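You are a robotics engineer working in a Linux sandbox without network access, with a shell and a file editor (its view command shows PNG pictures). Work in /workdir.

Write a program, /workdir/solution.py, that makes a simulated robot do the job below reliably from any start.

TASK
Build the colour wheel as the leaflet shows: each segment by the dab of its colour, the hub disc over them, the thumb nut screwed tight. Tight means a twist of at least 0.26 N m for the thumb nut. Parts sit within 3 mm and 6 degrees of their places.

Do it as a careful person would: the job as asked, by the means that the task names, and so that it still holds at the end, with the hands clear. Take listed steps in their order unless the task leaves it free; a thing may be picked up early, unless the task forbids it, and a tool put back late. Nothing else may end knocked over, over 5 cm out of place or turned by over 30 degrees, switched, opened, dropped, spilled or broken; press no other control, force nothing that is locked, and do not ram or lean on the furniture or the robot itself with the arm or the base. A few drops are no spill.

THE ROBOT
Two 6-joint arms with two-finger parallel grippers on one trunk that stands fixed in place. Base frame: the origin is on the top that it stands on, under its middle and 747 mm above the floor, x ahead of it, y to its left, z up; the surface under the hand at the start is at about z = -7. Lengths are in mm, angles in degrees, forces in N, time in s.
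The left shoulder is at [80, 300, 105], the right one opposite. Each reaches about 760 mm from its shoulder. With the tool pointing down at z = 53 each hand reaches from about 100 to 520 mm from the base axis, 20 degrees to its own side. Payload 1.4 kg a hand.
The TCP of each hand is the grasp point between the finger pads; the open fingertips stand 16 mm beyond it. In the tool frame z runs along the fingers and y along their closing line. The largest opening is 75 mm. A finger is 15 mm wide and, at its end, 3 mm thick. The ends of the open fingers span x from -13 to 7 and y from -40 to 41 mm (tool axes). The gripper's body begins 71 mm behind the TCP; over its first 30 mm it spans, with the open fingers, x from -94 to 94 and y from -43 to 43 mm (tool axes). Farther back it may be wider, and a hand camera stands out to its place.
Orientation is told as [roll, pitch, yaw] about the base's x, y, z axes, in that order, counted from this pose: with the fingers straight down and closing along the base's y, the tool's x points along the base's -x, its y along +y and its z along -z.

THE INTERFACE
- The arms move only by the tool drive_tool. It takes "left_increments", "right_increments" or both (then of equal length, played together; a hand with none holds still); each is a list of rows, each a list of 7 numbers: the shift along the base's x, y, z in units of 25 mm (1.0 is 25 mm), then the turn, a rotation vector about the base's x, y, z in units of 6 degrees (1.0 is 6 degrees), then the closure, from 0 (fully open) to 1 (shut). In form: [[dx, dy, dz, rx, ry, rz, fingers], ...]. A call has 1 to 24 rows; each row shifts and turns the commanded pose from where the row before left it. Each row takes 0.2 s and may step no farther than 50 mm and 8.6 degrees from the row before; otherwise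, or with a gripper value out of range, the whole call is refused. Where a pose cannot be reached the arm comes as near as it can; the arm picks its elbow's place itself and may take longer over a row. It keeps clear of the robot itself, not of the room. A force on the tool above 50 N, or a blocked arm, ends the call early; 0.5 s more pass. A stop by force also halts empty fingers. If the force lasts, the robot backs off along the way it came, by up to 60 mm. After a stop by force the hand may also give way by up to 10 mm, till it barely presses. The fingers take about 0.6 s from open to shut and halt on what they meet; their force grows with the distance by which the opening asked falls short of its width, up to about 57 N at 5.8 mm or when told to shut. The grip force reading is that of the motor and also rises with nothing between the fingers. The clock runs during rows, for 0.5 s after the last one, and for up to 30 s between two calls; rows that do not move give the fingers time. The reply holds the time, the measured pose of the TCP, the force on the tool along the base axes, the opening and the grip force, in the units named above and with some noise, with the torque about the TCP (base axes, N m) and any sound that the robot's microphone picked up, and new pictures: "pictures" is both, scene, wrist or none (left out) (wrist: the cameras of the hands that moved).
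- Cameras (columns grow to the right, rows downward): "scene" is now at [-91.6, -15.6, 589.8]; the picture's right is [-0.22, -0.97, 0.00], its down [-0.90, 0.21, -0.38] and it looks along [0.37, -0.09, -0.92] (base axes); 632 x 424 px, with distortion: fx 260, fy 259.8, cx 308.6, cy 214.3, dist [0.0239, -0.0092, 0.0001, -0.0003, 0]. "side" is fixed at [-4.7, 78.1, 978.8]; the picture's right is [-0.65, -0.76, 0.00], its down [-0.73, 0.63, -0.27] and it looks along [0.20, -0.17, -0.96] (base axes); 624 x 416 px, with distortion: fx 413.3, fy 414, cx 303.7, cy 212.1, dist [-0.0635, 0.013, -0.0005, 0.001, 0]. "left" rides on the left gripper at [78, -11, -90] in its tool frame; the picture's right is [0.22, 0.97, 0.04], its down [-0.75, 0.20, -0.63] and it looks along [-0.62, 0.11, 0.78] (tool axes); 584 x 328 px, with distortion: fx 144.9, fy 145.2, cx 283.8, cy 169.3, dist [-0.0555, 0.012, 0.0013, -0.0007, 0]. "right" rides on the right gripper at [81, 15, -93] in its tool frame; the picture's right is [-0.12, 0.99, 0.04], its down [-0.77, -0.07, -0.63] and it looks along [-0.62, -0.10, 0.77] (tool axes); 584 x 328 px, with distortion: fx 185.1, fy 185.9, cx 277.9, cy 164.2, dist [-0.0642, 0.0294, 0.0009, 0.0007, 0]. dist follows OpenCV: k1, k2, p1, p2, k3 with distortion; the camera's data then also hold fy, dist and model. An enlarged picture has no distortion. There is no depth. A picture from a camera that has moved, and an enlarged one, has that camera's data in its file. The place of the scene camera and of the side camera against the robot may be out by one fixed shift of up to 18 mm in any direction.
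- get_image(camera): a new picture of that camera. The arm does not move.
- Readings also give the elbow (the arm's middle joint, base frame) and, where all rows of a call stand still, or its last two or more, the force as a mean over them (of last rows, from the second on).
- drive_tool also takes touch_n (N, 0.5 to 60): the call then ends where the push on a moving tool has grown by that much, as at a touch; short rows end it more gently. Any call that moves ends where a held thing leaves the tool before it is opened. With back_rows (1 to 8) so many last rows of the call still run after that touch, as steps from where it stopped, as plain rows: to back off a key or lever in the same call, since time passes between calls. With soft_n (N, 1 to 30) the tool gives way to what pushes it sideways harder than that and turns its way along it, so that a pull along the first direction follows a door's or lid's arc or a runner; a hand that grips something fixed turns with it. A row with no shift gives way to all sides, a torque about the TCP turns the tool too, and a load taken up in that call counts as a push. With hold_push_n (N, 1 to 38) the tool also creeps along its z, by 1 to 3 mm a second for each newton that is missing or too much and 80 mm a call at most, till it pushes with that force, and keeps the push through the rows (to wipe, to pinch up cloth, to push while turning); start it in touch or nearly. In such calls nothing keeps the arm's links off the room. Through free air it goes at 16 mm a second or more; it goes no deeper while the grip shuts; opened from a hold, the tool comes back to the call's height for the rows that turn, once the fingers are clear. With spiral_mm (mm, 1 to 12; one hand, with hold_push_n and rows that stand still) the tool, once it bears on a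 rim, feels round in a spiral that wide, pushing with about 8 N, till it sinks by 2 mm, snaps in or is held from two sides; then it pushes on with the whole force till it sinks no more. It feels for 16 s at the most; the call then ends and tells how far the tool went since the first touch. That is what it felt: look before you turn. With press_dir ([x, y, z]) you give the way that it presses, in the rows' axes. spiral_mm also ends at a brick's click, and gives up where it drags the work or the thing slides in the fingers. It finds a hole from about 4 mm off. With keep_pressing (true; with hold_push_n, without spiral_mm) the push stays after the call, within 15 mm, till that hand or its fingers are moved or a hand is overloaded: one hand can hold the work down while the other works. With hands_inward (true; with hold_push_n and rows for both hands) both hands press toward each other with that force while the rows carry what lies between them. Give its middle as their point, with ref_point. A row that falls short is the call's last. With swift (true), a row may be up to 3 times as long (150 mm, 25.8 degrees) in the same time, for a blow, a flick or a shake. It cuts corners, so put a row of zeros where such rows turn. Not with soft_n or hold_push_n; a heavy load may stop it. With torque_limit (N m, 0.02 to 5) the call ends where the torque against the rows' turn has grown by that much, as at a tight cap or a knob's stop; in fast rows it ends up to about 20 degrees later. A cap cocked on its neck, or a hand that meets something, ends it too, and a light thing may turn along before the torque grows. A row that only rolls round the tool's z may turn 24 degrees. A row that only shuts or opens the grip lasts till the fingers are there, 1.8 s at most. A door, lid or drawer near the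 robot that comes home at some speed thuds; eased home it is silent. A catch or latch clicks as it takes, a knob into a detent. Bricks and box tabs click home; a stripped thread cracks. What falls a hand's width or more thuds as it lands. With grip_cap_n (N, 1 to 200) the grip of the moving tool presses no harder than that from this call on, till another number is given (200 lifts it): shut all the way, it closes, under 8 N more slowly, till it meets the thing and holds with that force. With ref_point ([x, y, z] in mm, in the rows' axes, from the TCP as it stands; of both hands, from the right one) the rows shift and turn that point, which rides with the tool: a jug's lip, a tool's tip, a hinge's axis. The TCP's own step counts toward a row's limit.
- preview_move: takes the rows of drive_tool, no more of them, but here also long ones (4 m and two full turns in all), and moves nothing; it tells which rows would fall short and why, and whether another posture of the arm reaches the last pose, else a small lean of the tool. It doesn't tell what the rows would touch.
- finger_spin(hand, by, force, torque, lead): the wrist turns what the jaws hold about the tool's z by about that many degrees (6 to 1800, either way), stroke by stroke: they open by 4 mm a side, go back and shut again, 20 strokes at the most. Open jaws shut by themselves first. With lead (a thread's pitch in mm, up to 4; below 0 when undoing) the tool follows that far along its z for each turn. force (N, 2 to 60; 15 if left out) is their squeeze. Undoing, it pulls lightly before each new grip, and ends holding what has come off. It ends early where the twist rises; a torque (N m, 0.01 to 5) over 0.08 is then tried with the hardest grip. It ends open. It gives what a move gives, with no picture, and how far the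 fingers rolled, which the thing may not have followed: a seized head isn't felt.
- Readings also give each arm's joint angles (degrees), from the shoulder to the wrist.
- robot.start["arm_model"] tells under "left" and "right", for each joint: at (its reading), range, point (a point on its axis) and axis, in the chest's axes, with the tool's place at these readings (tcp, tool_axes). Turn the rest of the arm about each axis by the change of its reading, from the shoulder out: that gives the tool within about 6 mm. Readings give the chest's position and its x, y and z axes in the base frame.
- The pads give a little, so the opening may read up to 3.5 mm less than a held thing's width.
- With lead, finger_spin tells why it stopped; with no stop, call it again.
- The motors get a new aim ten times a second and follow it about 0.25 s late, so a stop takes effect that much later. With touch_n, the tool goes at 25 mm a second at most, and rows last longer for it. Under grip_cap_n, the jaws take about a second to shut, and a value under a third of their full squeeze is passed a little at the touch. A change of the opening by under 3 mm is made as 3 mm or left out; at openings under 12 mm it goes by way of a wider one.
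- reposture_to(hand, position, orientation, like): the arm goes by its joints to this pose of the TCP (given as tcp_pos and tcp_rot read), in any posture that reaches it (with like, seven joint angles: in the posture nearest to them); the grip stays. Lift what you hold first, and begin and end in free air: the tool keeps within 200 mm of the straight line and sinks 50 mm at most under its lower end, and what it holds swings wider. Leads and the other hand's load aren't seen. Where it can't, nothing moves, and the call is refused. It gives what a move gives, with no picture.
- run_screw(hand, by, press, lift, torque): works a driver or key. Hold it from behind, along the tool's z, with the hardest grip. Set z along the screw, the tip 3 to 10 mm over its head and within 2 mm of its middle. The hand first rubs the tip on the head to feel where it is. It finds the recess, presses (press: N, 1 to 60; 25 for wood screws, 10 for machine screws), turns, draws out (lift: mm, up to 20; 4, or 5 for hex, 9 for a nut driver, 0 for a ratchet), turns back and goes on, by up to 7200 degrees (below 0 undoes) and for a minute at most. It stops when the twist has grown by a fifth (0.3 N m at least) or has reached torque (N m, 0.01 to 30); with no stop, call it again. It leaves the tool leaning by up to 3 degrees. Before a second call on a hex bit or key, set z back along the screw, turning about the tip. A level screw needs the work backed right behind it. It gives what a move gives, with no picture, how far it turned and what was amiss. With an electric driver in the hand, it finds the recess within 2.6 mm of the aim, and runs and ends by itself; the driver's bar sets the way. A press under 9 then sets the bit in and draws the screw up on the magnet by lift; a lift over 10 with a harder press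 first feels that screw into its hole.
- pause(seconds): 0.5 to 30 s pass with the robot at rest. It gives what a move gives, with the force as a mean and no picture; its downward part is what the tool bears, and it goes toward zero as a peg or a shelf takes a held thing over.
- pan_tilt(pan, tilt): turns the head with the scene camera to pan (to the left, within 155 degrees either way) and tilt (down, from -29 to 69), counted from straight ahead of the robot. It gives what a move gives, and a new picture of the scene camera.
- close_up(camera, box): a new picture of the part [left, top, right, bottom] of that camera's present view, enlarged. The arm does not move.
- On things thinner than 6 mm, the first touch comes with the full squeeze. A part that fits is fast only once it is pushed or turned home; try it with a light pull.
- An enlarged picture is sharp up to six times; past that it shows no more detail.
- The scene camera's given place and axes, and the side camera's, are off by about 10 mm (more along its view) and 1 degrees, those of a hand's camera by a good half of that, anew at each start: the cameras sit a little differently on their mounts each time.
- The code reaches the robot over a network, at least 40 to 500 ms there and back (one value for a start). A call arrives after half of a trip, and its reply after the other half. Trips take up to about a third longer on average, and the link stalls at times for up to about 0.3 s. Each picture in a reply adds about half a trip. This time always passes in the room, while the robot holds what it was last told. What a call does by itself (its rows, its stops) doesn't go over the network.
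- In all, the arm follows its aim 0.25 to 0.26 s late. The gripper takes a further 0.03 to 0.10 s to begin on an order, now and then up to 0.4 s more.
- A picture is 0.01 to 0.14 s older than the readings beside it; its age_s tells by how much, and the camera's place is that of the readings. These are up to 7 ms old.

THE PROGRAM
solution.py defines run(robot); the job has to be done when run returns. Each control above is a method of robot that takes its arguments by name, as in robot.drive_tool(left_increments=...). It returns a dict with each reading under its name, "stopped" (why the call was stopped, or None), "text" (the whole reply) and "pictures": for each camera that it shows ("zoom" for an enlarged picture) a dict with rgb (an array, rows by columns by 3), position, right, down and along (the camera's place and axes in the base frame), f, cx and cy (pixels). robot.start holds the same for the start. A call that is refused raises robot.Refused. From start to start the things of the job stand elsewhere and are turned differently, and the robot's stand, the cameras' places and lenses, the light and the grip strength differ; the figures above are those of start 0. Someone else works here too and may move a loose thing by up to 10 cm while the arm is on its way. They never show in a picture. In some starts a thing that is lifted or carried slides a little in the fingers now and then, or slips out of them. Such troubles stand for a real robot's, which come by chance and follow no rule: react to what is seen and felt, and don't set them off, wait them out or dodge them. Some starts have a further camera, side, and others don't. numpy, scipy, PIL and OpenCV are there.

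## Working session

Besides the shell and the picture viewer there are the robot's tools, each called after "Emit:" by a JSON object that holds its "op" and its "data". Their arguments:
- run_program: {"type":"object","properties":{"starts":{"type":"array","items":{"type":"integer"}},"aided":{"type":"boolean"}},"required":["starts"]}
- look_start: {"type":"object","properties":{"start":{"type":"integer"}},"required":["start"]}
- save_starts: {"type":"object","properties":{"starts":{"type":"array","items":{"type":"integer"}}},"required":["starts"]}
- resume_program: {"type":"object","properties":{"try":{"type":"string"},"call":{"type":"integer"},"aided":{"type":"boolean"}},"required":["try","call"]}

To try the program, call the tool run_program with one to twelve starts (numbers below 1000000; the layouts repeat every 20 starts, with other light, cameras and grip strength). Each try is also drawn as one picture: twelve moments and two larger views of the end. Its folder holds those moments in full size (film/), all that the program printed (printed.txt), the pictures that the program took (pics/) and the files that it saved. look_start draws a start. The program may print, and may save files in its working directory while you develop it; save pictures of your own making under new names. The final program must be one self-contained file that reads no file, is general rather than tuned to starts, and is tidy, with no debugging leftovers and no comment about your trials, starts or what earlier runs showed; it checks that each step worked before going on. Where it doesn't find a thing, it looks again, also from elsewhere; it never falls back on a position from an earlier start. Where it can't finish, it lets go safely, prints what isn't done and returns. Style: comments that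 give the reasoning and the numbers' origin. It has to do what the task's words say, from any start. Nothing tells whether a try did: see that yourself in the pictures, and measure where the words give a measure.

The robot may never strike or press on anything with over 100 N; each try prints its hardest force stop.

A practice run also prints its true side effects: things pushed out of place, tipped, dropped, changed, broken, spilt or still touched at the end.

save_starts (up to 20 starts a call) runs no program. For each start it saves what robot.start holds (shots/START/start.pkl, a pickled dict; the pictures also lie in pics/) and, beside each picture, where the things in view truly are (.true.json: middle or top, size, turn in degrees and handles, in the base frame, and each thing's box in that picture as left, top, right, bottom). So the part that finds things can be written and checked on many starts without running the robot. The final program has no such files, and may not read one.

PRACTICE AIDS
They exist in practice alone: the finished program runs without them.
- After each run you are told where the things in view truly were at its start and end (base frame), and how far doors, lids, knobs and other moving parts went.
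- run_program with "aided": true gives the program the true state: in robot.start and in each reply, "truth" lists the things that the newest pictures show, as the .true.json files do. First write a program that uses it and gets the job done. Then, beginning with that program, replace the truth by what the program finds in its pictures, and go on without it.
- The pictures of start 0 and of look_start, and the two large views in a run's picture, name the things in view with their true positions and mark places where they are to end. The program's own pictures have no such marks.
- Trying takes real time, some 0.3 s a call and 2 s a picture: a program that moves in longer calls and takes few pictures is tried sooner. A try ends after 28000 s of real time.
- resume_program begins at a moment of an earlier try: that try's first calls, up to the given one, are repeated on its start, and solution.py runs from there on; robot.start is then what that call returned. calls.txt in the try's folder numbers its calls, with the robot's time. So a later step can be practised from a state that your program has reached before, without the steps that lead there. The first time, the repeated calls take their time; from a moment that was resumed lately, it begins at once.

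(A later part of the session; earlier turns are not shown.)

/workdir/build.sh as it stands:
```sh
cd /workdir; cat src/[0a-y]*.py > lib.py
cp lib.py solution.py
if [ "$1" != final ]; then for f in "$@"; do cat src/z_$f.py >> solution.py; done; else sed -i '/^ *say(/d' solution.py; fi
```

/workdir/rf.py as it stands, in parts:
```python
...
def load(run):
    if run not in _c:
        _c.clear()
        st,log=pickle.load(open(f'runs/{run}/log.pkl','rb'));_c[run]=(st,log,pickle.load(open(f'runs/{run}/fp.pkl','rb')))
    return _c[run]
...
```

Emit:
{"op": "run_program", "data": {"starts": [2212,2313,2414,2515,2616,2717,2818,2919,53020,417761,730504,999986]}}

```text
start 2212: the program ran to its end; ended at 519 s after 318 calls; force stops 0; side effects: none; picture: runs/025_start2212/film.png
truly, at the start (base frame, mm): red segment middle [328.0, 253.0, 30.0], turned 94.0 degrees; orange segment middle [380.0, 147.0, 30.0], turned -78.0 degrees; yellow segment middle [231.0, -152.0, 30.0], turned -150.0 degrees; green segment middle [263.0, -258.0, 30.0], turned -138.0 degrees; blue segment middle [357.0, -170.0, 30.0], turned 31.0 degrees; purple segment middle [279.0, 166.0, 30.0], turned -5.0 degrees; hub disc middle [430.0, 237.0, 27.0], turned 129.0 degrees; thumb nut middle [365.0, -269.0, 26.0], turned 130.0 degrees; water cup middle [409.0, -467.0, 47.0], turned -146.0 degrees; colour wheel leaflet middle [601.0, -96.0, 122.0], turned -87.0 degrees; colour wheel work board middle [328.0, -8.0, 13.0], turned -95.0 degrees; colour wheel frame middle [300.0, -5.0, 41.0], turned -95.0 degrees; teal t-shirt middle [525.0, -697.0, 33.0], its own corners (two of the hem, then the upper outer ends) [[446.0, -695.0, 2.0], [519.0, -693.0, 2.0],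 [566.0, -799.0, 2.0], [477.0, -616.0, 2.0]], the middle of its top edge [607.0, -726.0, 6.0], 20% lying open; wash basket middle [522.0, -706.0, 38.0], turned -95.0 degrees
truly, at the end (base frame, mm): red segment middle [345.0, -10.0, 47.0], turned -96.0 degrees; orange segment middle [318.0, -47.0, 47.0], turned -156.0 degrees; yellow segment middle [273.0, -42.0, 47.0], turned 144.0 degrees; green segment middle [255.0, -1.0, 47.0], turned 84.0 degrees; blue segment middle [282.0, 37.0, 47.0], turned 24.0 degrees; purple segment middle [326.0, 31.0, 47.0], turned -36.0 degrees; hub disc middle [300.0, -5.0, 49.0], turned 87.0 degrees; thumb nut middle [300.0, -5.0, 63.0], turned 48.0 degrees; water cup middle [409.0, -467.0, 47.0], turned -146.0 degrees; colour wheel frame middle [300.0, -5.0, 41.0], turned -96.0 degrees; colour wheel work board middle [328.0, -8.0, 13.0], turned -95.0 degrees
The wheel is built, with a twist of 0.48 N m on the thumb nut.

start 2313: the program ran to its end; ended at 502 s after 314 calls; force stops 0; side effects: none; picture: runs/025_start2313/film.png
truly, at the start (base frame, mm): red segment middle [368.0, -100.0, 28.0], turned -140.0 degrees; orange segment middle [404.0, 208.0, 28.0], turned 27.0 degrees; yellow segment middle [244.0, -135.0, 28.0], turned 99.0 degrees; green segment middle [322.0, 313.0, 28.0], turned 55.0 degrees; blue segment middle [273.0, 211.0, 28.0], turned 33.0 degrees; purple segment middle [284.0, -214.0, 28.0], turned 97.0 degrees; hub disc middle [432.0, 302.0, 24.0], turned 111.0 degrees; thumb nut middle [390.0, -208.0, 23.0], turned -142.0 degrees; water cup middle [580.0, -362.0, 44.0], turned -84.0 degrees; colour wheel leaflet middle [623.0, 139.0, 116.0], turned -102.0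 degrees; colour wheel frame middle [308.0, 56.0, 38.0], turned -93.0 degrees; colour wheel work board middle [337.0, 54.0, 10.0], turned -93.0 degrees; teal t-shirt middle [551.0, -630.0, 30.0], its own corners (two of the hem, then the upper outer ends) [[472.0, -630.0, 0.0], [544.0, -626.0, 0.0], [595.0, -731.0, -1.0], [501.0, -550.0, -1.0]], the middle of its top edge [634.0, -657.0, 3.0], 20% lying open; wash basket middle [548.0, -639.0, 34.0], turned -93.0 degrees
truly, at the end (base frame, mm): red segment middle [354.0, 52.0, 45.0], turned -94.0 degrees; orange segment middle [328.0, 15.0, 45.0], turned -154.0 degrees; yellow segment middle [282.0, 18.0, 45.0], turned 146.0 degrees; green segment middle [262.0, 59.0, 45.0], turned 85.0 degrees; blue segment middle [288.0, 97.0, 45.0], turned 26.0 degrees; purple segment middle [334.0, 93.0, 45.0], turned -34.0 degrees; hub disc middle [308.0, 55.0, 47.0], turned -161.0 degrees; thumb nut middle [308.0, 56.0, 60.0], turned -107.0 degrees; colour wheel frame middle [308.0, 56.0, 38.0], turned -94.0 degrees; colour wheel work board middle [337.0, 54.0, 10.0], turned -93.0 degrees; water cup middle [580.0, -362.0, 44.0], turned -84.0 degrees; folded teal t-shirt middle [120.0, -674.0, 24.0], turned -92.0 degrees; folded teal t-shirt middle [130.0, -671.0, 3.0], turned -95.0 degrees
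Looking again: the purple segment is not where it seemed to be.
The wheel is built, with a twist of 0.48 N m on the thumb nut.

start 2414: the program ran to its end; ended at 515 s after 308 calls; force stops 0; side effects: none; picture: runs/025_start2414/film.png
truly, at the start (base frame, mm): red segment middle [383.0, 146.0, 34.0], turned -107.0 degrees; orange segment middle [227.0, -194.0, 34.0], turned -95.0 degrees; yellow segment middle [266.0, 236.0, 34.0], turned -59.0 degrees; green segment middle [353.0, -223.0, 34.0], turned -59.0 degrees; blue segment middle [257.0, -313.0, 34.0], turned -55.0 degrees; purple segment middle [207.0, 169.0, 34.0], turned -158.0 degrees; hub disc middle [415.0, 232.0, 30.0], turned -167.0 degrees; thumb nut middle [391.0, -293.0, 29.0], turned -63.0 degrees; round wax brush middle [523.0, 408.0, 77.0], turned -9.0 degrees; teal paint pot middle [312.0, 492.0, 64.0], turned -91.0 degrees; colour wheel work board middle [315.0, -24.0, 15.0], turned -93.0 degrees; colour wheel frame middle [285.0, -22.0, 44.0], turned -93.0 degrees; colour wheel leaflet middle [618.0, 80.0, 127.0], turned -88.0 degrees; white paint pot middle [95.0, -544.0, 64.0], turned 119.0 degrees; teal t-shirt middle [527.0, -709.0, 35.0], its own corners (two of the hem, then the upper outer ends) [[448.0, -708.0, 5.0], [521.0, -704.0, 5.0], [571.0, -810.0, 4.0], [477.0, -629.0, 4.0]], the middle of its top edge [610.0, -736.0, 8.0], 20% lying open; wash basket middle [524.0, -718.0, 44.0], turned -93.0 degrees
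truly, at the end (base frame, mm): red segment middle [333.0, -26.0, 51.0], turned -95.0 degrees; orange segment middle [305.0, -65.0, 51.0], turned -155.0 degrees; yellow segment middle [259.0, -60.0, 51.0], turned 146.0 degrees; green segment middle [239.0, -18.0, 51.0], turned 86.0 degrees; blue segment middle [265.0, 20.0, 51.0], turned 25.0 degrees; purple segment middle [312.0, 17.0, 51.0], turned -35.0 degrees; hub disc middle [285.0, -21.0, 53.0], turned 101.0 degrees; thumb nut middle [285.0, -22.0, 67.0], turned 41.0 degrees; teal paint pot middle [312.0, 492.0, 64.0], turned -91.0 degrees; white paint pot middle [95.0, -544.0, 64.0], turned 119.0 degrees; round wax brush middle [523.0, 408.0, 77.0], turned -9.0 degrees; colour wheel frame middle [285.0, -22.0, 44.0], turned -94.0 degrees; colour wheel work board middle [315.0, -24.0, 15.0], turned -93.0 degrees
The wheel is built, with a twist of 0.44 N m on the thumb nut.

start 2515: the program ran to its end; ended at 471 s after 300 calls; force stops 0; side effects: none; picture: runs/025_start2515/film.png
truly, at the start (base frame, mm): red segment middle [216.0, -224.0, 30.0], turned 96.0 degrees; orange segment middle [264.0, -312.0, 30.0], turned -174.0 degrees; yellow segment middle [299.0, 252.0, 30.0], turned -126.0 degrees; green segment middle [219.0, 164.0, 30.0], turned -165.0 degrees; blue segment middle [347.0, 127.0, 30.0], turned -140.0 degrees; purple segment middle [348.0, -195.0, 30.0], turned -60.0 degrees; hub disc middle [409.0, 218.0, 26.0], turned 80.0 degrees; thumb nut middle [363.0, -308.0, 25.0], turned 91.0 degrees; water cup middle [240.0, 446.0, 46.0], turned 65.0 degrees; colour wheel work board middle [313.0, -33.0, 12.0], turned -93.0 degrees; colour wheel frame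 middle [284.0, -32.0, 40.0], turned -93.0 degrees; round wax brush middle [702.0, 289.0, 74.0], turned 141.0 degrees; colour wheel leaflet middle [614.0, -71.0, 126.0], turned -95.0 degrees; teal t-shirt middle [529.0, -717.0, 32.0], its own corners (two of the hem, then the upper outer ends) [[450.0, -717.0, 1.0], [522.0, -713.0, 1.0], [573.0, -818.0, 1.0], [478.0, -637.0, 1.0]], the middle of its top edge [611.0, -744.0, 5.0], 20% lying open
truly, at the end (base frame, mm): red segment middle [330.0, -35.0, 47.0], turned -94.0 degrees; orange segment middle [304.0, -74.0, 47.0], turned -154.0 degrees; yellow segment middle [258.0, -70.0, 47.0], turned 146.0 degrees; green segment middle [237.0, -28.0, 47.0], turned 86.0 degrees; blue segment middle [263.0, 10.0, 47.0], turned 26.0 degrees; purple segment middle [309.0, 6.0, 47.0], turned -34.0 degrees; hub disc middle [283.0, -31.0, 49.0], turned 38.0 degrees; thumb nut middle [284.0, -32.0, 63.0], turned 62.0 degrees; water cup middle [240.0, 446.0, 46.0], turned 65.0 degrees; colour wheel frame middle [284.0, -32.0, 40.0], turned -94.0 degrees; colour wheel work board middle [313.0, -33.0, 12.0], turned -93.0 degrees
The wheel is built, with a twist of 0.48 N m on the thumb nut.

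start 2616: the program ran to its end; ended at 537 s after 316 calls; force stops 0; side effects: none; picture: runs/025_start2616/film.png
truly, at the start (base frame, mm): red segment middle [376.0, 113.0, 32.0], turned 50.0 degrees; orange segment middle [315.0, 256.0, 32.0], turned 118.0 degrees; yellow segment middle [336.0, -213.0, 32.0], turned -103.0 degrees; green segment middle [222.0, -179.0, 32.0], turned 75.0 degrees; blue segment middle [250.0, 173.0, 32.0], turned 85.0 degrees; purple segment middle [265.0, -268.0, 32.0], turned 75.0 degrees; hub disc middle [425.0, 213.0, 29.0], turned -142.0 degrees; thumb nut middle [341.0, -282.0, 28.0], turned -146.0 degrees; round wax brush middle [496.0, 411.0, 78.0], turned -88.0 degrees; colour wheel leaflet middle [609.0, -125.0, 128.0], turned -95.0 degrees; white paint pot middle [612.0, -499.0, 64.0], turned -70.0 degrees; colour wheel work board middle [317.0, -26.0, 15.0], turned -96.0 degrees; colour wheel frame middle [289.0, -23.0, 42.0], turned -96.0 degrees; water cup middle [78.0, -512.0, 49.0], turned -177.0 degrees; teal t-shirt middle [493.0, -721.0, 35.0], its own corners (two of the hem, then the upper outer ends) [[414.0, -717.0, 5.0], [487.0, -717.0, 5.0], [531.0, -825.0, 4.0], [448.0, -638.0, 4.0]], the middle of its top edge [574.0, -753.0, 8.0], 20% lying open
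truly, at the end (base frame, mm): red segment middle [334.0, -29.0, 49.0], turned -98.0 degrees; orange segment middle [306.0, -64.0, 49.0], turned -158.0 degrees; yellow segment middle [262.0, -58.0, 49.0], turned 142.0 degrees; green segment middle [244.0, -17.0, 49.0], turned 82.0 degrees; blue segment middle [273.0, 19.0, 49.0], turned 22.0 degrees; purple segment middle [317.0, 13.0, 49.0], turned -38.0 degrees; hub disc middle [290.0, -22.0, 51.0], turned 135.0 degrees; thumb nut middle [289.0, -23.0, 65.0], turned 84.0 degrees; water cup middle [78.0, -512.0, 49.0], turned -177.0 degrees; round wax brush middle [496.0, 411.0, 78.0], turned -88.0 degrees; colour wheel frame middle [289.0, -23.0, 42.0], turned -98.0 degrees; colour wheel work board middle [317.0, -26.0, 15.0], turned -96.0 degrees
The wheel is built, with a twist of 0.44 N m on the thumb nut.

start 2717: the program ran to its end; ended at 509 s after 303 calls; force stops 0; side effects: none; picture: runs/025_start2717/film.png
truly, at the start (base frame, mm): red segment middle [366.0, -276.0, 29.0], turned 78.0 degrees; orange segment middle [328.0, 129.0, 29.0], turned -82.0 degrees; yellow segment middle [247.0, 218.0, 29.0], turned -125.0 degrees; green segment middle [247.0, -249.0, 29.0], turned -141.0 degrees; blue segment middle [218.0, 106.0, 29.0], turned 56.0 degrees; purple segment middle [309.0, -357.0, 29.0], turned -57.0 degrees; hub disc middle [388.0, 193.0, 25.0], turned 21.0 degrees; thumb nut middle [430.0, -302.0, 24.0], turned 19.0 degrees; colour wheel work board middle [323.0, -71.0, 11.0], turned -86.0 degrees; colour wheel frame middle [293.0, -73.0, 39.0], turned -86.0 degrees; teal paint pot middle [279.0, -562.0, 59.0], turned -81.0 degrees; colour wheel leaflet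 middle [594.0, 24.0, 118.0], turned -87.0 degrees
truly, at the end (base frame, mm): red segment middle [340.0, -71.0, 46.0], turned -87.0 degrees; orange segment middle [319.0, -113.0, 46.0], turned -147.0 degrees; yellow segment middle [272.0, -114.0, 46.0], turned 153.0 degrees; green segment middle [246.0, -75.0, 46.0], turned 93.0 degrees; blue segment middle [268.0, -34.0, 46.0], turned 33.0 degrees; purple segment middle [315.0, -31.0, 46.0], turned -27.0 degrees; hub disc middle [293.0, -73.0, 48.0], turned -100.0 degrees; thumb nut middle [293.0, -73.0, 62.0], turned -69.0 degrees; teal paint pot middle [279.0, -562.0, 59.0], turned -81.0 degrees; colour wheel frame middle [293.0, -73.0, 39.0], turned -87.0 degrees; colour wheel work board middle [323.0, -71.0, 11.0], turned -86.0 degrees
The wheel is built, with a twist of 0.51 N m on the thumb nut.

start 2818: the program ran to its end; ended at 591 s after 355 calls; force stops 0; side effects: none; picture: runs/025_start2818/film.png
truly, at the start (base frame, mm): red segment middle [285.0, -189.0, 31.0], turned -137.0 degrees; orange segment middle [257.0, 253.0, 31.0], turned -63.0 degrees; yellow segment middle [373.0, -97.0, 31.0], turned -170.0 degrees; green segment middle [230.0, -105.0, 31.0], turned -141.0 degrees; blue segment middle [372.0, 225.0, 31.0], turned 3.0 degrees; purple segment middle [304.0, 358.0, 31.0], turned 125.0 degrees; hub disc middle [417.0, 334.0, 28.0], turned 154.0 degrees; thumb nut middle [420.0, -159.0, 27.0], turned -79.0 degrees; colour wheel work board middle [330.0, 81.0, 14.0], turned -91.0 degrees; colour wheel frame middle [301.0, 82.0, 42.0], turned -91.0 degrees; round wax brush middle [230.0, 508.0, 76.0], turned -163.0 degrees; teal paint pot middle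 [498.0, 602.0, 63.0], turned 19.0 degrees; teal t-shirt middle [570.0, -594.0, 34.0], its own corners (two of the hem, then the upper outer ends) [[491.0, -597.0, 3.0], [563.0, -590.0, 3.0], [617.0, -694.0, 3.0], [517.0, -516.0, 3.0]], the middle of its top edge [654.0, -619.0, 7.0], 20% lying open; colour wheel leaflet middle [615.0, 11.0, 120.0], turned -91.0 degrees; wash basket middle [567.0, -604.0, 39.0], turned -91.0 degrees; folded teal t-shirt middle [151.0, -651.0, 7.0], turned -92.0 degrees
truly, at the end (base frame, mm): red segment middle [347.0, 80.0, 49.0], turned -92.0 degrees; orange segment middle [323.0, 41.0, 49.0], turned -152.0 degrees; yellow segment middle [276.0, 42.0, 49.0], turned 148.0 degrees; green segment middle [256.0, 83.0, 49.0], turned 88.0 degrees; blue segment middle [279.0, 122.0, 49.0], turned 28.0 degrees; purple segment middle [325.0, 121.0, 49.0], turned -32.0 degrees; hub disc middle [300.0, 82.0, 50.0], turned 119.0 degrees; thumb nut middle [301.0, 82.0, 64.0], turned -122.0 degrees; round wax brush middle [230.0, 508.0, 76.0], turned -163.0 degrees; colour wheel frame middle [301.0, 82.0, 42.0], turned -92.0 degrees; colour wheel work board middle [330.0, 81.0, 14.0], turned -91.0 degrees; folded teal t-shirt middle [141.0, -655.0, 28.0], turned -90.0 degrees; teal paint pot middle [498.0, 602.0, 63.0], turned 19.0 degrees; folded teal t-shirt middle [151.0, -651.0, 7.0], turned -92.0 degrees
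The wheel is built, with a twist of 0.33 N m on the thumb nut.

start 2919: the program ran to its end; ended at 651 s after 317 calls; force stops 0; side effects: none; picture: runs/025_start2919/film.png
truly, at the start (base frame, mm): red segment middle [257.0, -233.0, 27.0], turned 105.0 degrees; orange segment middle [342.0, 222.0, 27.0], turned -6.0 degrees; yellow segment middle [270.0, 141.0, 27.0], turned -57.0 degrees; green segment middle [323.0, -316.0, 27.0], turned -106.0 degrees; blue segment middle [406.0, -227.0, 27.0], turned -16.0 degrees; purple segment middle [405.0, 104.0, 27.0], turned -142.0 degrees; hub disc middle [444.0, 204.0, 23.0], turned 2.0 degrees; thumb nut middle [407.0, -316.0, 22.0], turned 42.0 degrees; teal paint pot middle [265.0, -489.0, 59.0], turned -93.0 degrees; colour wheel frame middle [329.0, -44.0, 37.0], turned -91.0 degrees; colour wheel work board middle [358.0, -45.0, 9.0], turned -91.0 degrees; white paint pot middle [648.0, 430.0, 59.0], turned 15.0 degrees; colour wheel leaflet middle [660.0, 66.0, 119.0], turned -94.0 degrees
truly, at the end (base frame, mm): red segment middle [375.0, -46.0, 44.0], turned -93.0 degrees; orange segment middle [350.0, -84.0, 44.0], turned -153.0 degrees; yellow segment middle [305.0, -82.0, 44.0], turned 147.0 degrees; green segment middle [284.0, -42.0, 44.0], turned 87.0 degrees; blue segment middle [309.0, -4.0, 44.0], turned 27.0 degrees; purple segment middle [353.0, -6.0, 44.0], turned -32.0 degrees; hub disc middle [330.0, -44.0, 46.0], turned -37.0 degrees; thumb nut middle [329.0, -44.0, 59.0], turned 123.0 degrees; teal paint pot middle [265.0, -489.0, 59.0], turned -93.0 degrees; colour wheel frame middle [329.0, -44.0, 37.0], turned -93.0 degrees; colour wheel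 work board middle [358.0, -45.0, 9.0], turned -91.0 degrees
The wheel is built, with a twist of 0.47 N m on the thumb nut.

start 53020: the program ran to its end; ended at 508 s after 321 calls; force stops 0; side effects: none; picture: runs/025_start53020/film.png
truly, at the start (base frame, mm): red segment middle [231.0, 219.0, 28.0], turned -137.0 degrees; orange segment middle [205.0, -246.0, 28.0], turned 78.0 degrees; yellow segment middle [295.0, 146.0, 28.0], turned -172.0 degrees; green segment middle [192.0, 118.0, 28.0], turned 90.0 degrees; blue segment middle [240.0, -341.0, 28.0], turned 9.0 degrees; purple segment middle [335.0, -204.0, 28.0], turned 84.0 degrees; hub disc middle [332.0, 210.0, 24.0], turned -104.0 degrees; thumb nut middle [373.0, -279.0, 23.0], turned 117.0 degrees; colour wheel leaflet middle [549.0, -89.0, 116.0], turned -82.0 degrees; colour wheel work board middle [267.0, -52.0, 10.0], turned -86.0 degrees; colour wheel frame middle [238.0, -54.0, 38.0], turned -86.0 degrees; round wax brush middle [37.0, -496.0, 72.0], turned 108.0 degrees
truly, at the end (base frame, mm): red segment middle [284.0, -52.0, 45.0], turned -87.0 degrees; orange segment middle [263.0, -93.0, 45.0], turned -147.0 degrees; yellow segment middle [217.0, -95.0, 45.0], turned 153.0 degrees; green segment middle [192.0, -56.0, 45.0], turned 93.0 degrees; blue segment middle [213.0, -14.0, 45.0], turned 33.0 degrees; purple segment middle [260.0, -12.0, 45.0], turned -28.0 degrees; hub disc middle [238.0, -53.0, 47.0], turned -152.0 degrees; thumb nut middle [238.0, -54.0, 61.0], turned 24.0 degrees; round wax brush middle [37.0, -496.0, 72.0], turned 108.0 degrees; colour wheel frame middle [238.0, -54.0, 38.0], turned -87.0 degrees; colour wheel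 work board middle [267.0, -52.0, 10.0], turned -86.0 degrees; colour wheel leaflet middle [549.0, -89.0, 116.0], turned -82.0 degrees
Looking again: the orange segment is not where it seemed to be.
Looking again: the orange segment is not where it seemed to be.
The wheel is built, with a twist of 0.47 N m on the thumb nut.

start 417761: the program ran to its end; ended at 558 s after 334 calls; force stops 0; side effects: none; picture: runs/025_start417761/film.png
truly, at the start (base frame, mm): red segment middle [330.0, 199.0, 31.0], turned -140.0 degrees; orange segment middle [358.0, -269.0, 31.0], turned 95.0 degrees; yellow segment middle [257.0, -347.0, 31.0], turned -107.0 degrees; green segment middle [390.0, 95.0, 31.0], turned -130.0 degrees; blue segment middle [250.0, 126.0, 31.0], turned 150.0 degrees; purple segment middle [256.0, -246.0, 31.0], turned -20.0 degrees; hub disc middle [440.0, 173.0, 27.0], turned -154.0 degrees; thumb nut middle [404.0, -350.0, 26.0], turned 177.0 degrees; colour wheel work board middle [338.0, -80.0, 13.0], turned -94.0 degrees; colour wheel frame middle [309.0, -78.0, 41.0], turned -94.0 degrees; round wax brush middle [645.0, -452.0, 75.0], turned -39.0 degrees; colour wheel leaflet middle [619.0, -93.0, 126.0], turned -99.0 degrees
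truly, at the end (base frame, mm): red segment middle [355.0, -82.0, 48.0], turned -95.0 degrees; orange segment middle [329.0, -121.0, 48.0], turned -155.0 degrees; yellow segment middle [281.0, -116.0, 48.0], turned 145.0 degrees; green segment middle [262.0, -73.0, 48.0], turned 85.0 degrees; blue segment middle [289.0, -35.0, 48.0], turned 24.0 degrees; purple segment middle [336.0, -39.0, 48.0], turned -36.0 degrees; hub disc middle [308.0, -78.0, 50.0], turned 32.0 degrees; thumb nut middle [309.0, -78.0, 64.0], turned 71.0 degrees; colour wheel frame middle [309.0, -78.0, 41.0], turned -95.0 degrees; colour wheel work board middle [338.0, -80.0, 13.0], turned -94.0 degrees; round wax brush middle [645.0, -452.0, 75.0], turned -39.0 degrees
Looking again: the yellow segment is not where it seemed to be.
The wheel is built, with a twist of 0.47 N m on the thumb nut.

start 730504: the program ran to its end; ended at 560 s after 316 calls; force stops 0; side effects: none; picture: runs/025_start730504/film.png
truly, at the start (base frame, mm): red segment middle [275.0, 115.0, 27.0], turned 98.0 degrees; orange segment middle [386.0, 102.0, 27.0], turned -58.0 degrees; yellow segment middle [354.0, -235.0, 27.0], turned -46.0 degrees; green segment middle [279.0, -249.0, 27.0], turned 64.0 degrees; blue segment middle [313.0, 240.0, 27.0], turned -136.0 degrees; purple segment middle [332.0, -326.0, 27.0], turned -119.0 degrees; hub disc middle [440.0, 208.0, 24.0], turned -129.0 degrees; thumb nut middle [447.0, -294.0, 22.0], turned -38.0 degrees; colour wheel frame middle [326.0, -57.0, 38.0], turned -90.0 degrees; colour wheel work board middle [356.0, -57.0, 9.0], turned -90.0 degrees; water cup middle [115.0, -483.0, 43.0], turned -133.0 degrees; colour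 wheel leaflet middle [635.0, -22.0, 120.0], turned -85.0 degrees
truly, at the end (base frame, mm): red segment middle [374.0, -58.0, 45.0], turned -91.0 degrees; orange segment middle [349.0, -99.0, 45.0], turned -151.0 degrees; yellow segment middle [301.0, -97.0, 45.0], turned 149.0 degrees; green segment middle [277.0, -56.0, 45.0], turned 89.0 degrees; blue segment middle [303.0, -16.0, 45.0], turned 29.0 degrees; purple segment middle [351.0, -16.0, 45.0], turned -31.0 degrees; hub disc middle [326.0, -56.0, 47.0], turned -173.0 degrees; thumb nut middle [326.0, -57.0, 62.0], turned 72.0 degrees; water cup middle [115.0, -483.0, 43.0], turned -133.0 degrees; colour wheel frame middle [326.0, -57.0, 38.0], turned -91.0 degrees; colour wheel work board middle [356.0, -57.0, 9.0], turned -90.0 degrees
The wheel is built, with a twist of 0.49 N m on the thumb nut.

start 999986: the program ran to its end; ended at 538 s after 334 calls; force stops 0; side effects: none; picture: runs/025_start999986/film.png
truly, at the start (base frame, mm): red segment middle [371.0, 103.0, 26.0], turned -180.0 degrees; orange segment middle [201.0, -189.0, 26.0], turned 180.0 degrees; yellow segment middle [299.0, -223.0, 26.0], turned 91.0 degrees; green segment middle [300.0, 221.0, 26.0], turned -95.0 degrees; blue segment middle [235.0, 122.0, 26.0], turned 23.0 degrees; purple segment middle [203.0, -282.0, 26.0], turned -115.0 degrees; hub disc middle [402.0, 196.0, 23.0], turned 146.0 degrees; thumb nut middle [331.0, -301.0, 22.0], turned -133.0 degrees; colour wheel leaflet middle [568.0, -159.0, 120.0], turned -99.0 degrees; round wax brush middle [645.0, 161.0, 72.0], turned -18.0 degrees; colour wheel work board middle [293.0, -42.0, 9.0], turned -97.0 degrees; colour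 wheel frame middle [265.0, -38.0, 36.0], turned -97.0 degrees
truly, at the end (base frame, mm): red segment middle [309.0, -44.0, 43.0], turned -98.0 degrees; orange segment middle [282.0, -79.0, 43.0], turned -158.0 degrees; yellow segment middle [237.0, -74.0, 43.0], turned 142.0 degrees; green segment middle [221.0, -32.0, 43.0], turned 82.0 degrees; blue segment middle [248.0, 4.0, 43.0], turned 22.0 degrees; purple segment middle [293.0, -2.0, 43.0], turned -38.0 degrees; hub disc middle [265.0, -38.0, 45.0], turned 124.0 degrees; thumb nut middle [265.0, -38.0, 59.0], turned 145.0 degrees; colour wheel frame middle [265.0, -38.0, 36.0], turned -98.0 degrees; colour wheel work board middle [293.0, -42.0, 9.0], turned -97.0 degrees; colour wheel leaflet middle [568.0, -159.0, 120.0], turned -99.0 degrees
The wheel is built, with a twist of 0.46 N m on the thumb nut.
```

```bash
cd /workdir && md5sum solution.py runs/025_start2818/solution.py && python - <<'E'
import pickle,re
for d in ('019_start58','022_start78','023_start87','022_start83','023_start90','023_start85'):
    st,LOG=pickle.load(open(f'runs/{d}/log.pkl','rb'));o=[]
    for l in open(f'runs/{d}/trace.txt'):
        m=re.match(r'\[(\d+)\] TWIST (\S+) (\S+)',l)
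        if m:
            t={x['name']:x['yaw'] for x in LOG[int(m[1])-1][2].get('truth',[]) if 'yaw' in x}
            o.append(f"{m[3]}@{t.get('thumb nut',0):.0f}")
    print(d,LOG[int(re.match(r'\[(\d+)',l)[1])-8][2].get('right_grip_force'),*o)
E
ls runs/025_start53020/pics | sed -n 18,50p | tr '\n' ' '; cat mont.py
```

```text
57085c00caa8755cb3d822e6c7b84e08  solution.py
57085c00caa8755cb3d822e6c7b84e08  runs/025_start2818/solution.py
019_start58 51.8 0.2@-112 0.26@-114 0.4@-117 0.46@-120
022_start78 0.1 0.08@-159 0.21@-162 0.19@-165 0.38@-168 0.35@-170 0.38@-172 0.53@-176
023_start87 49.7 0.12@66 0.26@64 0.29@62 0.34@60 0.32@59 0.29@59 0.15@59 0.2@59 0.32@59 0.38@58 0.32@57 0.32@57 0.08@57 0.2@57 0.32@56 0.5@56
022_start83 54.2 0.1@-76 0.21@-76 0.07@-76 0.08@-76 0.12@-76 0.17@-77 0.27@-80 0.29@-81 0.24@-81 0.33@-81 0.25@-81 0.34@-81 0.34@-83 0.24@-83 0.23@-84 0.27@-84 0.15@-84 0.05@-84 0.07@-84 0.22@-84 0.27@-84 0.37@-85 0.33@-85 0.25@-86 0.21@-86 0.42@-86 0.27@-86 0.38@-86
023_start90 59.2 0.11@13 0.14@12 0.1@11 0.17@11 0.22@9 0.33@7 0.35@5 0.44@3 0.39@3 0.33@3 0.26@3 0.39@3 0.46@2 0.11@4 0.22@2 0.35@2 0.33@1 0.42@1
023_start85 56.1 0.04@-57 0.24@-59 0.22@-59 0.26@-59 0.29@-61 0.36@-63 0.4@-65 0.43@-67 0.43@-68 0.31@-68 0.22@-70 0.16@-74 0.22@-77 0.18@-76 0.38@-78 0.43@-78
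010_zoom.png 012_zoom.json 012_zoom.png 015_zoom.json 015_zoom.png 017_zoom.json 017_zoom.png 020_zoom.json 020_zoom.png 024_zoom.json 024_zoom.png 026_zoom.json 026_zoom.png 029_zoom.json 029_zoom.png 031_zoom.json 031_zoom.png 034_zoom.json 034_zoom.png 037_zoom.json 037_zoom.png 039_zoom.json 039_zoom.png 040_zoom.json 040_zoom.png 043_zoom.json 043_zoom.png 045_zoom.json 045_zoom.png 053_zoom.json 053_zoom.png 055_zoom.json 055_zoom.png import sys
from PIL import Image
def mont(out,files,cols=2,scale=1.0):
    ims=[Image.open(f).convert('RGB') if isinstance(f,str) else Image.fromarray(f) for f in files]
    if scale!=1: ims=[i.resize((int(i.width*scale),int(i.height*scale)),Image.LANCZOS) for i in ims]
    w=max(i.width for i in ims);h=max(i.height for i in ims)
    rows=(len(ims)+cols-1)//cols
    M=Image.new('RGB',(w*cols,h*rows))
    for k,i in enumerate(ims): M.paste(i,((k%cols)*w,(k//cols)*h))
    M.save(out)
if __name__=='__main__':
    mont(sys.argv[1],sys.argv[4:],int(sys.argv[2]),float(sys.argv[3]))
```

```bash
cd /workdir && rm -f /tmp/a.png; F=$(ls runs/025_start53020/pics/0{5[5-9],6?,7[0-5]}_zoom.png 2>/dev/null); echo $F | sed 's/runs[^ ]*pics.//g'; python mont.py /tmp/a.png 4 0.5 $F
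```

```text
055_zoom.png 066_zoom.png 067_zoom.png 069_zoom.png 070_zoom.png 072_zoom.png 075_zoom.png
```

View /tmp/a.png

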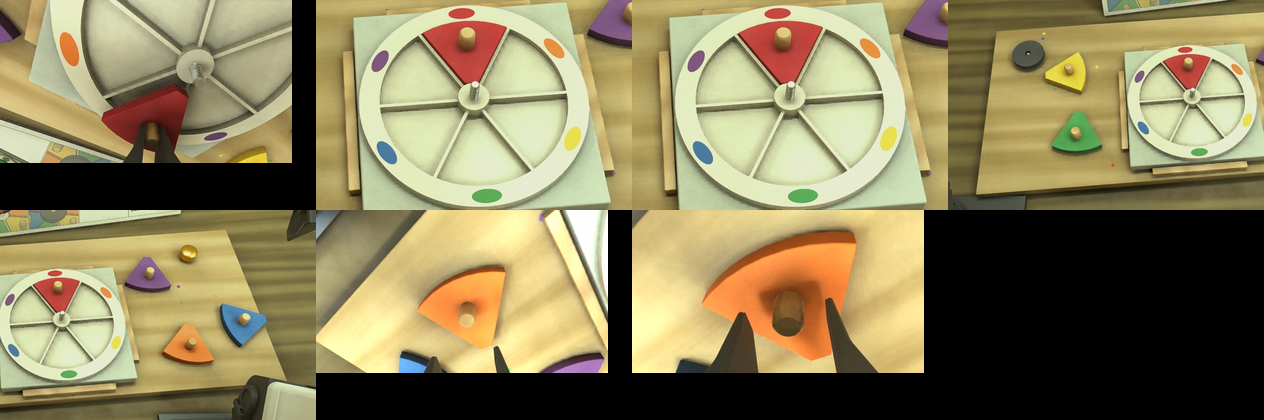

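```bash
cd /workdir && rm -f /tmp/a.png; F=$(ls runs/025_start53020/pics/{07[6-9],08?,09?,10[0-5]}_zoom.png 2>/dev/null); echo $F | sed 's/runs[^ ]*pics.//g'; python mont.py /tmp/a.png 5 0.4 $F
```

```text
079_zoom.png 080_zoom.png 082_zoom.png 084_zoom.png 087_zoom.png 092_zoom.png 093_zoom.png 094_zoom.png 096_zoom.png 099_zoom.png
```

View /tmp/a.png

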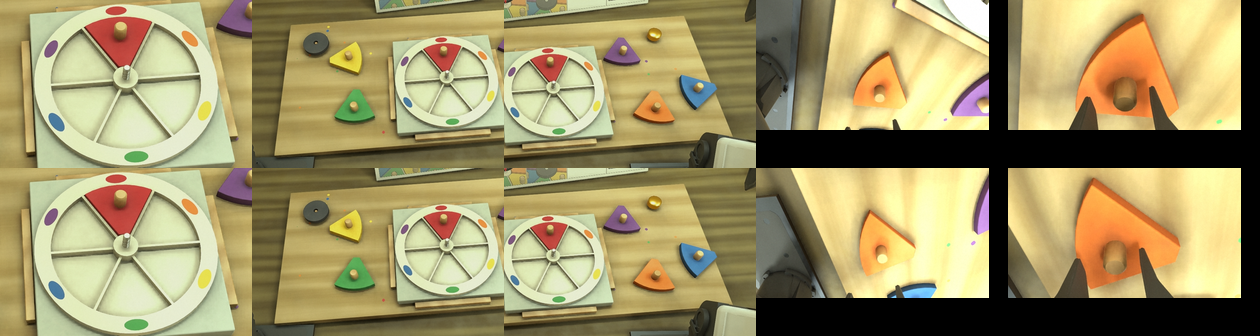

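```bash
cd /workdir && cp solution.py final_v2.txt && cp -r src src_v6 && sh build.sh dev && cat rf.py && cat s8.py | head -40; df -h . | tail -1; nproc
```

```text
import pickle,glob,numpy as np,cv2
import lib as L
from lib import *
np.set_printoptions(precision=2,suppress=True,linewidth=200)
_c={}
def load(run):
    if run not in _c:
        _c.clear()
        st,log=pickle.load(open(f'runs/{run}/log.pkl','rb'));_c[run]=(st,log,pickle.load(open(f'runs/{run}/fp.pkl','rb')))
    return _c[run]
def case(run,f):
    st,log,_=load(run)
    n=max(i for i in range(f['n']) if log[i][0]=='close_up');pic=log[n][2]['pictures']['zoom']
    v=View(pic,f['place'],f['size']);v.clear=np.unpackbits(f['clear'])[:v.clear.size].reshape(v.clear.shape).astype(np.float32)
    p=Palette();p.samples=f['pal']
    shape=SUNK if f['sunk'] else SHAPES[f['name']]
    return v,shape,p,log[n][1]['camera']
def kind(f,cam):
    d=tuple(f['a'][0]);close=f['k'].get('close') or (f['a'][1:] and f['a'][1])
    if d[5]==120: return 'survey' if d[3]<1 else 'survey2'
    if cam=='scene': return 'seat'
    if np.linalg.norm(f['place'][:3,3])<150: return 'held'
    return 'near' if close else 'hover'
def overlay(view, shape, where, text='', im=None):
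    im = np.clip(view.rgb if im is None else im, 0, 255).astype(np.uint8).copy()
    e = cv2.morphologyEx((view.clear > .5).astype(np.uint8), cv2.MORPH_GRADIENT, np.ones((2, 2))) > 0; im[e] = (0, 255, 255)
    rows = np.vstack(shape.edges(apply(inv(where), view.place[:3, 3]) / view.size))
    for u in view.edge_lines(rows, where)[1]: cv2.circle(im, tuple(np.round(u * 16).astype(int).tolist()), 12, (255, 0, 255), -1, cv2.LINE_AA, 4)
    cv2.putText(im, text, (3, 14), 0, .5, (0, 0, 0), 3); cv2.putText(im, text, (3, 14), 0, .5, (255, 255, 255), 1)
    return im
# held fits: how far from the start
from rf import *
import sys
for d in sorted(glob.glob(f'runs/{sys.argv[1]}_*')):
    run=d[5:];st,log,FP=load(run);o=[]
    for f in FP:
        if kind(f,log[f['n']-1][1]['camera'])!='held':continue
        sh=SHAPES[f['name']];w,s=f['out'];dd=apply(w,sh.handle)-apply(f['start'],sh.handle);t=turn_of(w@inv(f['start']))
        if np.abs(dd).max()>1.8 or np.abs(t).max()>2.5:o.append(f"{f['n']}{f['name'][:3]} {s:.2f} {dd.round(1)}{t.round(0)}")
    print(run,*o,sep='\n   ')
/dev/vda        252G   12G   70G  15% /
2
```

Emit:
{"op": "run_program", "data": {"starts": [53020,417761,2313,1000,1303,1808], "aided": true}}

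```text
start 53020: the program ran to its end; ended at 240 s after 167 calls; force stops 0; side effects: none; picture: runs/026_start53020/film.png
truly, at the start (base frame, mm): red segment middle [231.0, 219.0, 28.0], turned -137.0 degrees; orange segment middle [205.0, -246.0, 28.0], turned 78.0 degrees; yellow segment middle [295.0, 146.0, 28.0], turned -172.0 degrees; green segment middle [192.0, 118.0, 28.0], turned 90.0 degrees; blue segment middle [240.0, -341.0, 28.0], turned 9.0 degrees; purple segment middle [335.0, -204.0, 28.0], turned 84.0 degrees; hub disc middle [332.0, 210.0, 24.0], turned -104.0 degrees; thumb nut middle [373.0, -279.0, 23.0], turned 117.0 degrees; colour wheel leaflet middle [549.0, -89.0, 116.0], turned -82.0 degrees; colour wheel work board middle [267.0, -52.0, 10.0], turned -86.0 degrees; colour wheel frame middle [238.0, -54.0, 38.0], turned -86.0 degrees; round wax brush middle [37.0, -496.0, 72.0], turned 108.0 degrees
truly, at the end (base frame, mm): red segment middle [284.0, -51.0, 45.0], turned -86.0 degrees; orange segment middle [206.0, -246.0, 28.0], turned 78.0 degrees; yellow segment middle [295.0, 146.0, 28.0], turned -172.0 degrees; green segment middle [192.0, 118.0, 28.0], turned 90.0 degrees; blue segment middle [240.0, -341.0, 28.0], turned 9.0 degrees; purple segment middle [335.0, -204.0, 28.0], turned 84.0 degrees; hub disc middle [332.0, 210.0, 24.0], turned -104.0 degrees; thumb nut middle [373.0, -279.0, 23.0], turned 117.0 degrees; round wax brush middle [37.0, -496.0, 72.0], turned 108.0 degrees; colour wheel frame middle [238.0, -54.0, 38.0], turned -86.0 degrees; colour wheel work board middle [267.0, -52.0, 10.0], turned -86.0 degrees; colour wheel leaflet middle [549.0, -89.0, 116.0], turned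 -82.0 degrees
Looking again: the orange segment is not where it seemed to be.
Looking again: the orange segment is not where it seemed to be.
Looking again: the orange segment is not to be made out in the hand.
Looking again: the orange segment is not where it seemed to be.
Looking again: the orange segment is not where it seemed to be.
Looking again: the fingers don't get to the orange segment.
Looking again: the orange segment is not where it seemed to be.
Looking again: the orange segment is not where it seemed to be.
Looking again: the orange segment is not where it seemed to be.
Looking again: the orange segment is not where it seemed to be.
Stopped: the orange segment doesn't come to sit in its place. Not done: orange segment, yellow segment, green segment, blue segment, purple segment, hub disc, thumb nut.

start 417761: the program ran to its end; ended at 562 s after 337 calls; force stops 0; side effects: none; picture: runs/026_start417761/film.png
truly, at the start (base frame, mm): red segment middle [330.0, 199.0, 31.0], turned -140.0 degrees; orange segment middle [358.0, -269.0, 31.0], turned 95.0 degrees; yellow segment middle [257.0, -347.0, 31.0], turned -107.0 degrees; green segment middle [390.0, 95.0, 31.0], turned -130.0 degrees; blue segment middle [250.0, 126.0, 31.0], turned 150.0 degrees; purple segment middle [256.0, -246.0, 31.0], turned -20.0 degrees; hub disc middle [440.0, 173.0, 27.0], turned -154.0 degrees; thumb nut middle [404.0, -350.0, 26.0], turned 177.0 degrees; colour wheel work board middle [338.0, -80.0, 13.0], turned -94.0 degrees; colour wheel frame middle [309.0, -78.0, 41.0], turned -94.0 degrees; round wax brush middle [645.0, -452.0, 75.0], turned -39.0 degrees; colour wheel leaflet middle [619.0, -93.0, 126.0], turned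 -99.0 degrees
truly, at the end (base frame, mm): red segment middle [355.0, -82.0, 48.0], turned -95.0 degrees; orange segment middle [328.0, -120.0, 48.0], turned -155.0 degrees; yellow segment middle [281.0, -116.0, 48.0], turned 145.0 degrees; green segment middle [262.0, -74.0, 48.0], turned 85.0 degrees; blue segment middle [289.0, -36.0, 48.0], turned 25.0 degrees; purple segment middle [336.0, -39.0, 48.0], turned -36.0 degrees; hub disc middle [309.0, -77.0, 50.0], turned 33.0 degrees; thumb nut middle [309.0, -78.0, 64.0], turned 65.0 degrees; colour wheel frame middle [309.0, -78.0, 41.0], turned -95.0 degrees; colour wheel work board middle [338.0, -80.0, 13.0], turned -94.0 degrees; round wax brush middle [645.0, -452.0, 75.0], turned -39.0 degrees
The wheel is built, with a twist of 0.45 N m on the thumb nut.

start 2313: the program ran to its end; ended at 496 s after 313 calls; force stops 0; side effects: none; picture: runs/026_start2313/film.png
truly, at the start (base frame, mm): red segment middle [368.0, -100.0, 28.0], turned -140.0 degrees; orange segment middle [404.0, 208.0, 28.0], turned 27.0 degrees; yellow segment middle [244.0, -135.0, 28.0], turned 99.0 degrees; green segment middle [322.0, 313.0, 28.0], turned 55.0 degrees; blue segment middle [273.0, 211.0, 28.0], turned 33.0 degrees; purple segment middle [284.0, -214.0, 28.0], turned 97.0 degrees; hub disc middle [432.0, 302.0, 24.0], turned 111.0 degrees; thumb nut middle [390.0, -208.0, 23.0], turned -142.0 degrees; water cup middle [580.0, -362.0, 44.0], turned -84.0 degrees; colour wheel leaflet middle [623.0, 139.0, 116.0], turned -102.0 degrees; colour wheel frame middle [308.0, 56.0, 38.0], turned -93.0 degrees; colour wheel work board middle [337.0, 54.0, 10.0], turned -93.0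 degrees; teal t-shirt middle [551.0, -630.0, 30.0], its own corners (two of the hem, then the upper outer ends) [[472.0, -630.0, 0.0], [544.0, -626.0, 0.0], [595.0, -731.0, -1.0], [501.0, -550.0, -1.0]], the middle of its top edge [634.0, -657.0, 3.0], 20% lying open; wash basket middle [548.0, -639.0, 34.0], turned -93.0 degrees
truly, at the end (base frame, mm): red segment middle [354.0, 52.0, 45.0], turned -94.0 degrees; orange segment middle [328.0, 14.0, 45.0], turned -154.0 degrees; yellow segment middle [282.0, 18.0, 45.0], turned 145.0 degrees; green segment middle [262.0, 59.0, 45.0], turned 86.0 degrees; blue segment middle [289.0, 96.0, 45.0], turned 26.0 degrees; purple segment middle [334.0, 93.0, 45.0], turned -34.0 degrees; hub disc middle [307.0, 56.0, 47.0], turned 164.0 degrees; thumb nut middle [308.0, 56.0, 60.0], turned -107.0 degrees; colour wheel frame middle [308.0, 56.0, 38.0], turned -94.0 degrees; colour wheel work board middle [337.0, 54.0, 10.0], turned -93.0 degrees; water cup middle [580.0, -362.0, 44.0], turned -84.0 degrees; folded teal t-shirt middle [120.0, -674.0, 24.0], turned -92.0 degrees; folded teal t-shirt middle [130.0, -671.0, 3.0], turned -95.0 degrees; colour wheel leaflet middle [623.0, 139.0, 116.0], turned -102.0 degrees
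The wheel is built, with a twist of 0.44 N m on the thumb nut.

start 1000: the program ran to its end; ended at 472 s after 294 calls; force stops 0; side effects: none; picture: runs/026_start1000/film.png
truly, at the start (base frame, mm): red segment middle [231.0, 219.0, 28.0], turned -137.0 degrees; orange segment middle [205.0, -246.0, 28.0], turned 78.0 degrees; yellow segment middle [295.0, 146.0, 28.0], turned -172.0 degrees; green segment middle [192.0, 118.0, 28.0], turned 90.0 degrees; blue segment middle [240.0, -341.0, 28.0], turned 9.0 degrees; purple segment middle [335.0, -204.0, 28.0], turned 84.0 degrees; hub disc middle [332.0, 210.0, 24.0], turned -104.0 degrees; thumb nut middle [373.0, -279.0, 23.0], turned 117.0 degrees; colour wheel leaflet middle [549.0, -89.0, 116.0], turned -82.0 degrees; colour wheel work board middle [267.0, -52.0, 10.0], turned -86.0 degrees; colour wheel frame middle [238.0, -54.0, 38.0], turned -86.0 degrees; round wax brush middle [37.0, -496.0, 72.0], turned 108.0 degrees
truly, at the end (base frame, mm): red segment middle [284.0, -52.0, 45.0], turned -87.0 degrees; orange segment middle [263.0, -94.0, 45.0], turned -148.0 degrees; yellow segment middle [217.0, -95.0, 45.0], turned 153.0 degrees; green segment middle [192.0, -56.0, 45.0], turned 93.0 degrees; blue segment middle [214.0, -15.0, 45.0], turned 33.0 degrees; purple segment middle [260.0, -13.0, 45.0], turned -27.0 degrees; hub disc middle [239.0, -55.0, 47.0], turned -147.0 degrees; thumb nut middle [238.0, -54.0, 61.0], turned 21.0 degrees; round wax brush middle [37.0, -496.0, 72.0], turned 108.0 degrees; colour wheel frame middle [238.0, -54.0, 38.0], turned -87.0 degrees; colour wheel work board middle [267.0, -52.0, 10.0], turned -86.0 degrees;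 colour wheel leaflet middle [549.0, -89.0, 116.0], turned -82.0 degrees
The wheel is built, with a twist of 0.47 N m on the thumb nut.

start 1303: the program ran to its end; ended at 534 s after 295 calls; force stops 0; side effects: none; picture: runs/026_start1303/film.png
truly, at the start (base frame, mm): red segment middle [329.0, -270.0, 32.0], turned -128.0 degrees; orange segment middle [307.0, 210.0, 32.0], turned 3.0 degrees; yellow segment middle [373.0, 147.0, 32.0], turned 92.0 degrees; green segment middle [293.0, -201.0, 32.0], turned 38.0 degrees; blue segment middle [237.0, 150.0, 32.0], turned -16.0 degrees; purple segment middle [381.0, -191.0, 32.0], turned -129.0 degrees; hub disc middle [407.0, 221.0, 29.0], turned -89.0 degrees; thumb nut middle [430.0, -258.0, 28.0], turned -45.0 degrees; colour wheel frame middle [316.0, -33.0, 42.0], turned -86.0 degrees; colour wheel work board middle [344.0, -31.0, 15.0], turned -86.0 degrees; colour wheel leaflet middle [612.0, 41.0, 128.0], turned -82.0 degrees
truly, at the end (base frame, mm): red segment middle [361.0, -30.0, 49.0], turned -87.0 degrees; orange segment middle [340.0, -70.0, 49.0], turned -147.0 degrees; yellow segment middle [296.0, -73.0, 49.0], turned 153.0 degrees; green segment middle [272.0, -35.0, 49.0], turned 93.0 degrees; blue segment middle [292.0, 5.0, 49.0], turned 33.0 degrees; purple segment middle [336.0, 6.0, 49.0], turned -27.0 degrees; hub disc middle [316.0, -33.0, 51.0], turned -56.0 degrees; thumb nut middle [316.0, -33.0, 65.0], turned 176.0 degrees; colour wheel frame middle [316.0, -33.0, 42.0], turned -87.0 degrees; colour wheel work board middle [344.0, -31.0, 15.0], turned -86.0 degrees
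The wheel is built, with a twist of 0.46 N m on the thumb nut.

start 1808: the program ran to its end; ended at 474 s after 305 calls; force stops 0; side effects: none; picture: runs/026_start1808/film.png
truly, at the start (base frame, mm): red segment middle [294.0, 300.0, 32.0], turned -56.0 degrees; orange segment middle [224.0, 238.0, 32.0], turned -89.0 degrees; yellow segment middle [356.0, 220.0, 32.0], turned 99.0 degrees; green segment middle [240.0, -235.0, 32.0], turned -39.0 degrees; blue segment middle [193.0, -102.0, 32.0], turned -153.0 degrees; purple segment middle [330.0, -145.0, 32.0], turned 69.0 degrees; hub disc middle [411.0, 286.0, 29.0], turned -158.0 degrees; thumb nut middle [324.0, -202.0, 27.0], turned 117.0 degrees; round wax brush middle [567.0, -340.0, 77.0], turned 141.0 degrees; teal paint pot middle [654.0, 348.0, 64.0], turned 91.0 degrees; colour wheel work board middle [302.0, 43.0, 14.0], turned -96.0 degrees; colour wheel frame middle [273.0, 46.0, 42.0], turned -96.0 degrees; colour wheel leaflet middle [576.0, 4.0, 123.0], turned -91.0 degrees; teal t-shirt middle [479.0, -651.0, 35.0], its own corners (two of the hem, then the upper outer ends) [[399.0, -647.0, 4.0], [472.0, -647.0, 4.0], [517.0, -755.0, 4.0], [433.0, -569.0, 4.0]], the middle of its top edge [559.0, -683.0, 8.0], 20% lying open; wash basket middle [475.0, -660.0, 42.0], turned -96.0 degrees
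truly, at the end (base frame, mm): red segment middle [318.0, 41.0, 49.0], turned -98.0 degrees; orange segment middle [291.0, 4.0, 49.0], turned -158.0 degrees; yellow segment middle [245.0, 10.0, 49.0], turned 142.0 degrees; green segment middle [227.0, 52.0, 49.0], turned 82.0 degrees; blue segment middle [256.0, 89.0, 49.0], turned 22.0 degrees; purple segment middle [301.0, 83.0, 49.0], turned -37.0 degrees; hub disc middle [273.0, 47.0, 51.0], turned 156.0 degrees; thumb nut middle [273.0, 46.0, 65.0], turned 173.0 degrees; round wax brush middle [567.0, -340.0, 77.0], turned 141.0 degrees; colour wheel frame middle [273.0, 46.0, 42.0], turned -98.0 degrees; colour wheel work board middle [302.0, 43.0, 14.0], turned -96.0 degrees; teal t-shirt middle [479.0, -651.0, 35.0], its own corners (two of the hem, then the upper outer ends) [[399.0, -647.0, 4.0], [472.0, -647.0, 4.0], [517.0, -755.0, 4.0], [433.0, -569.0, 4.0]], the middle of its top edge [559.0, -683.0, 8.0], 20% lying open; folded teal t-shirt middle [45.0, -673.0, 29.0], turned -95.0 degrees; folded teal t-shirt middle [56.0, -670.0, 8.0], turned -98.0 degrees; teal paint pot middle [654.0, 348.0, 64.0], turned 91.0 degrees; wash basket middle [475.0, -660.0, 42.0], turned -96.0 degrees
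The wheel is built, with a twist of 0.48 N m on the thumb nut.
```

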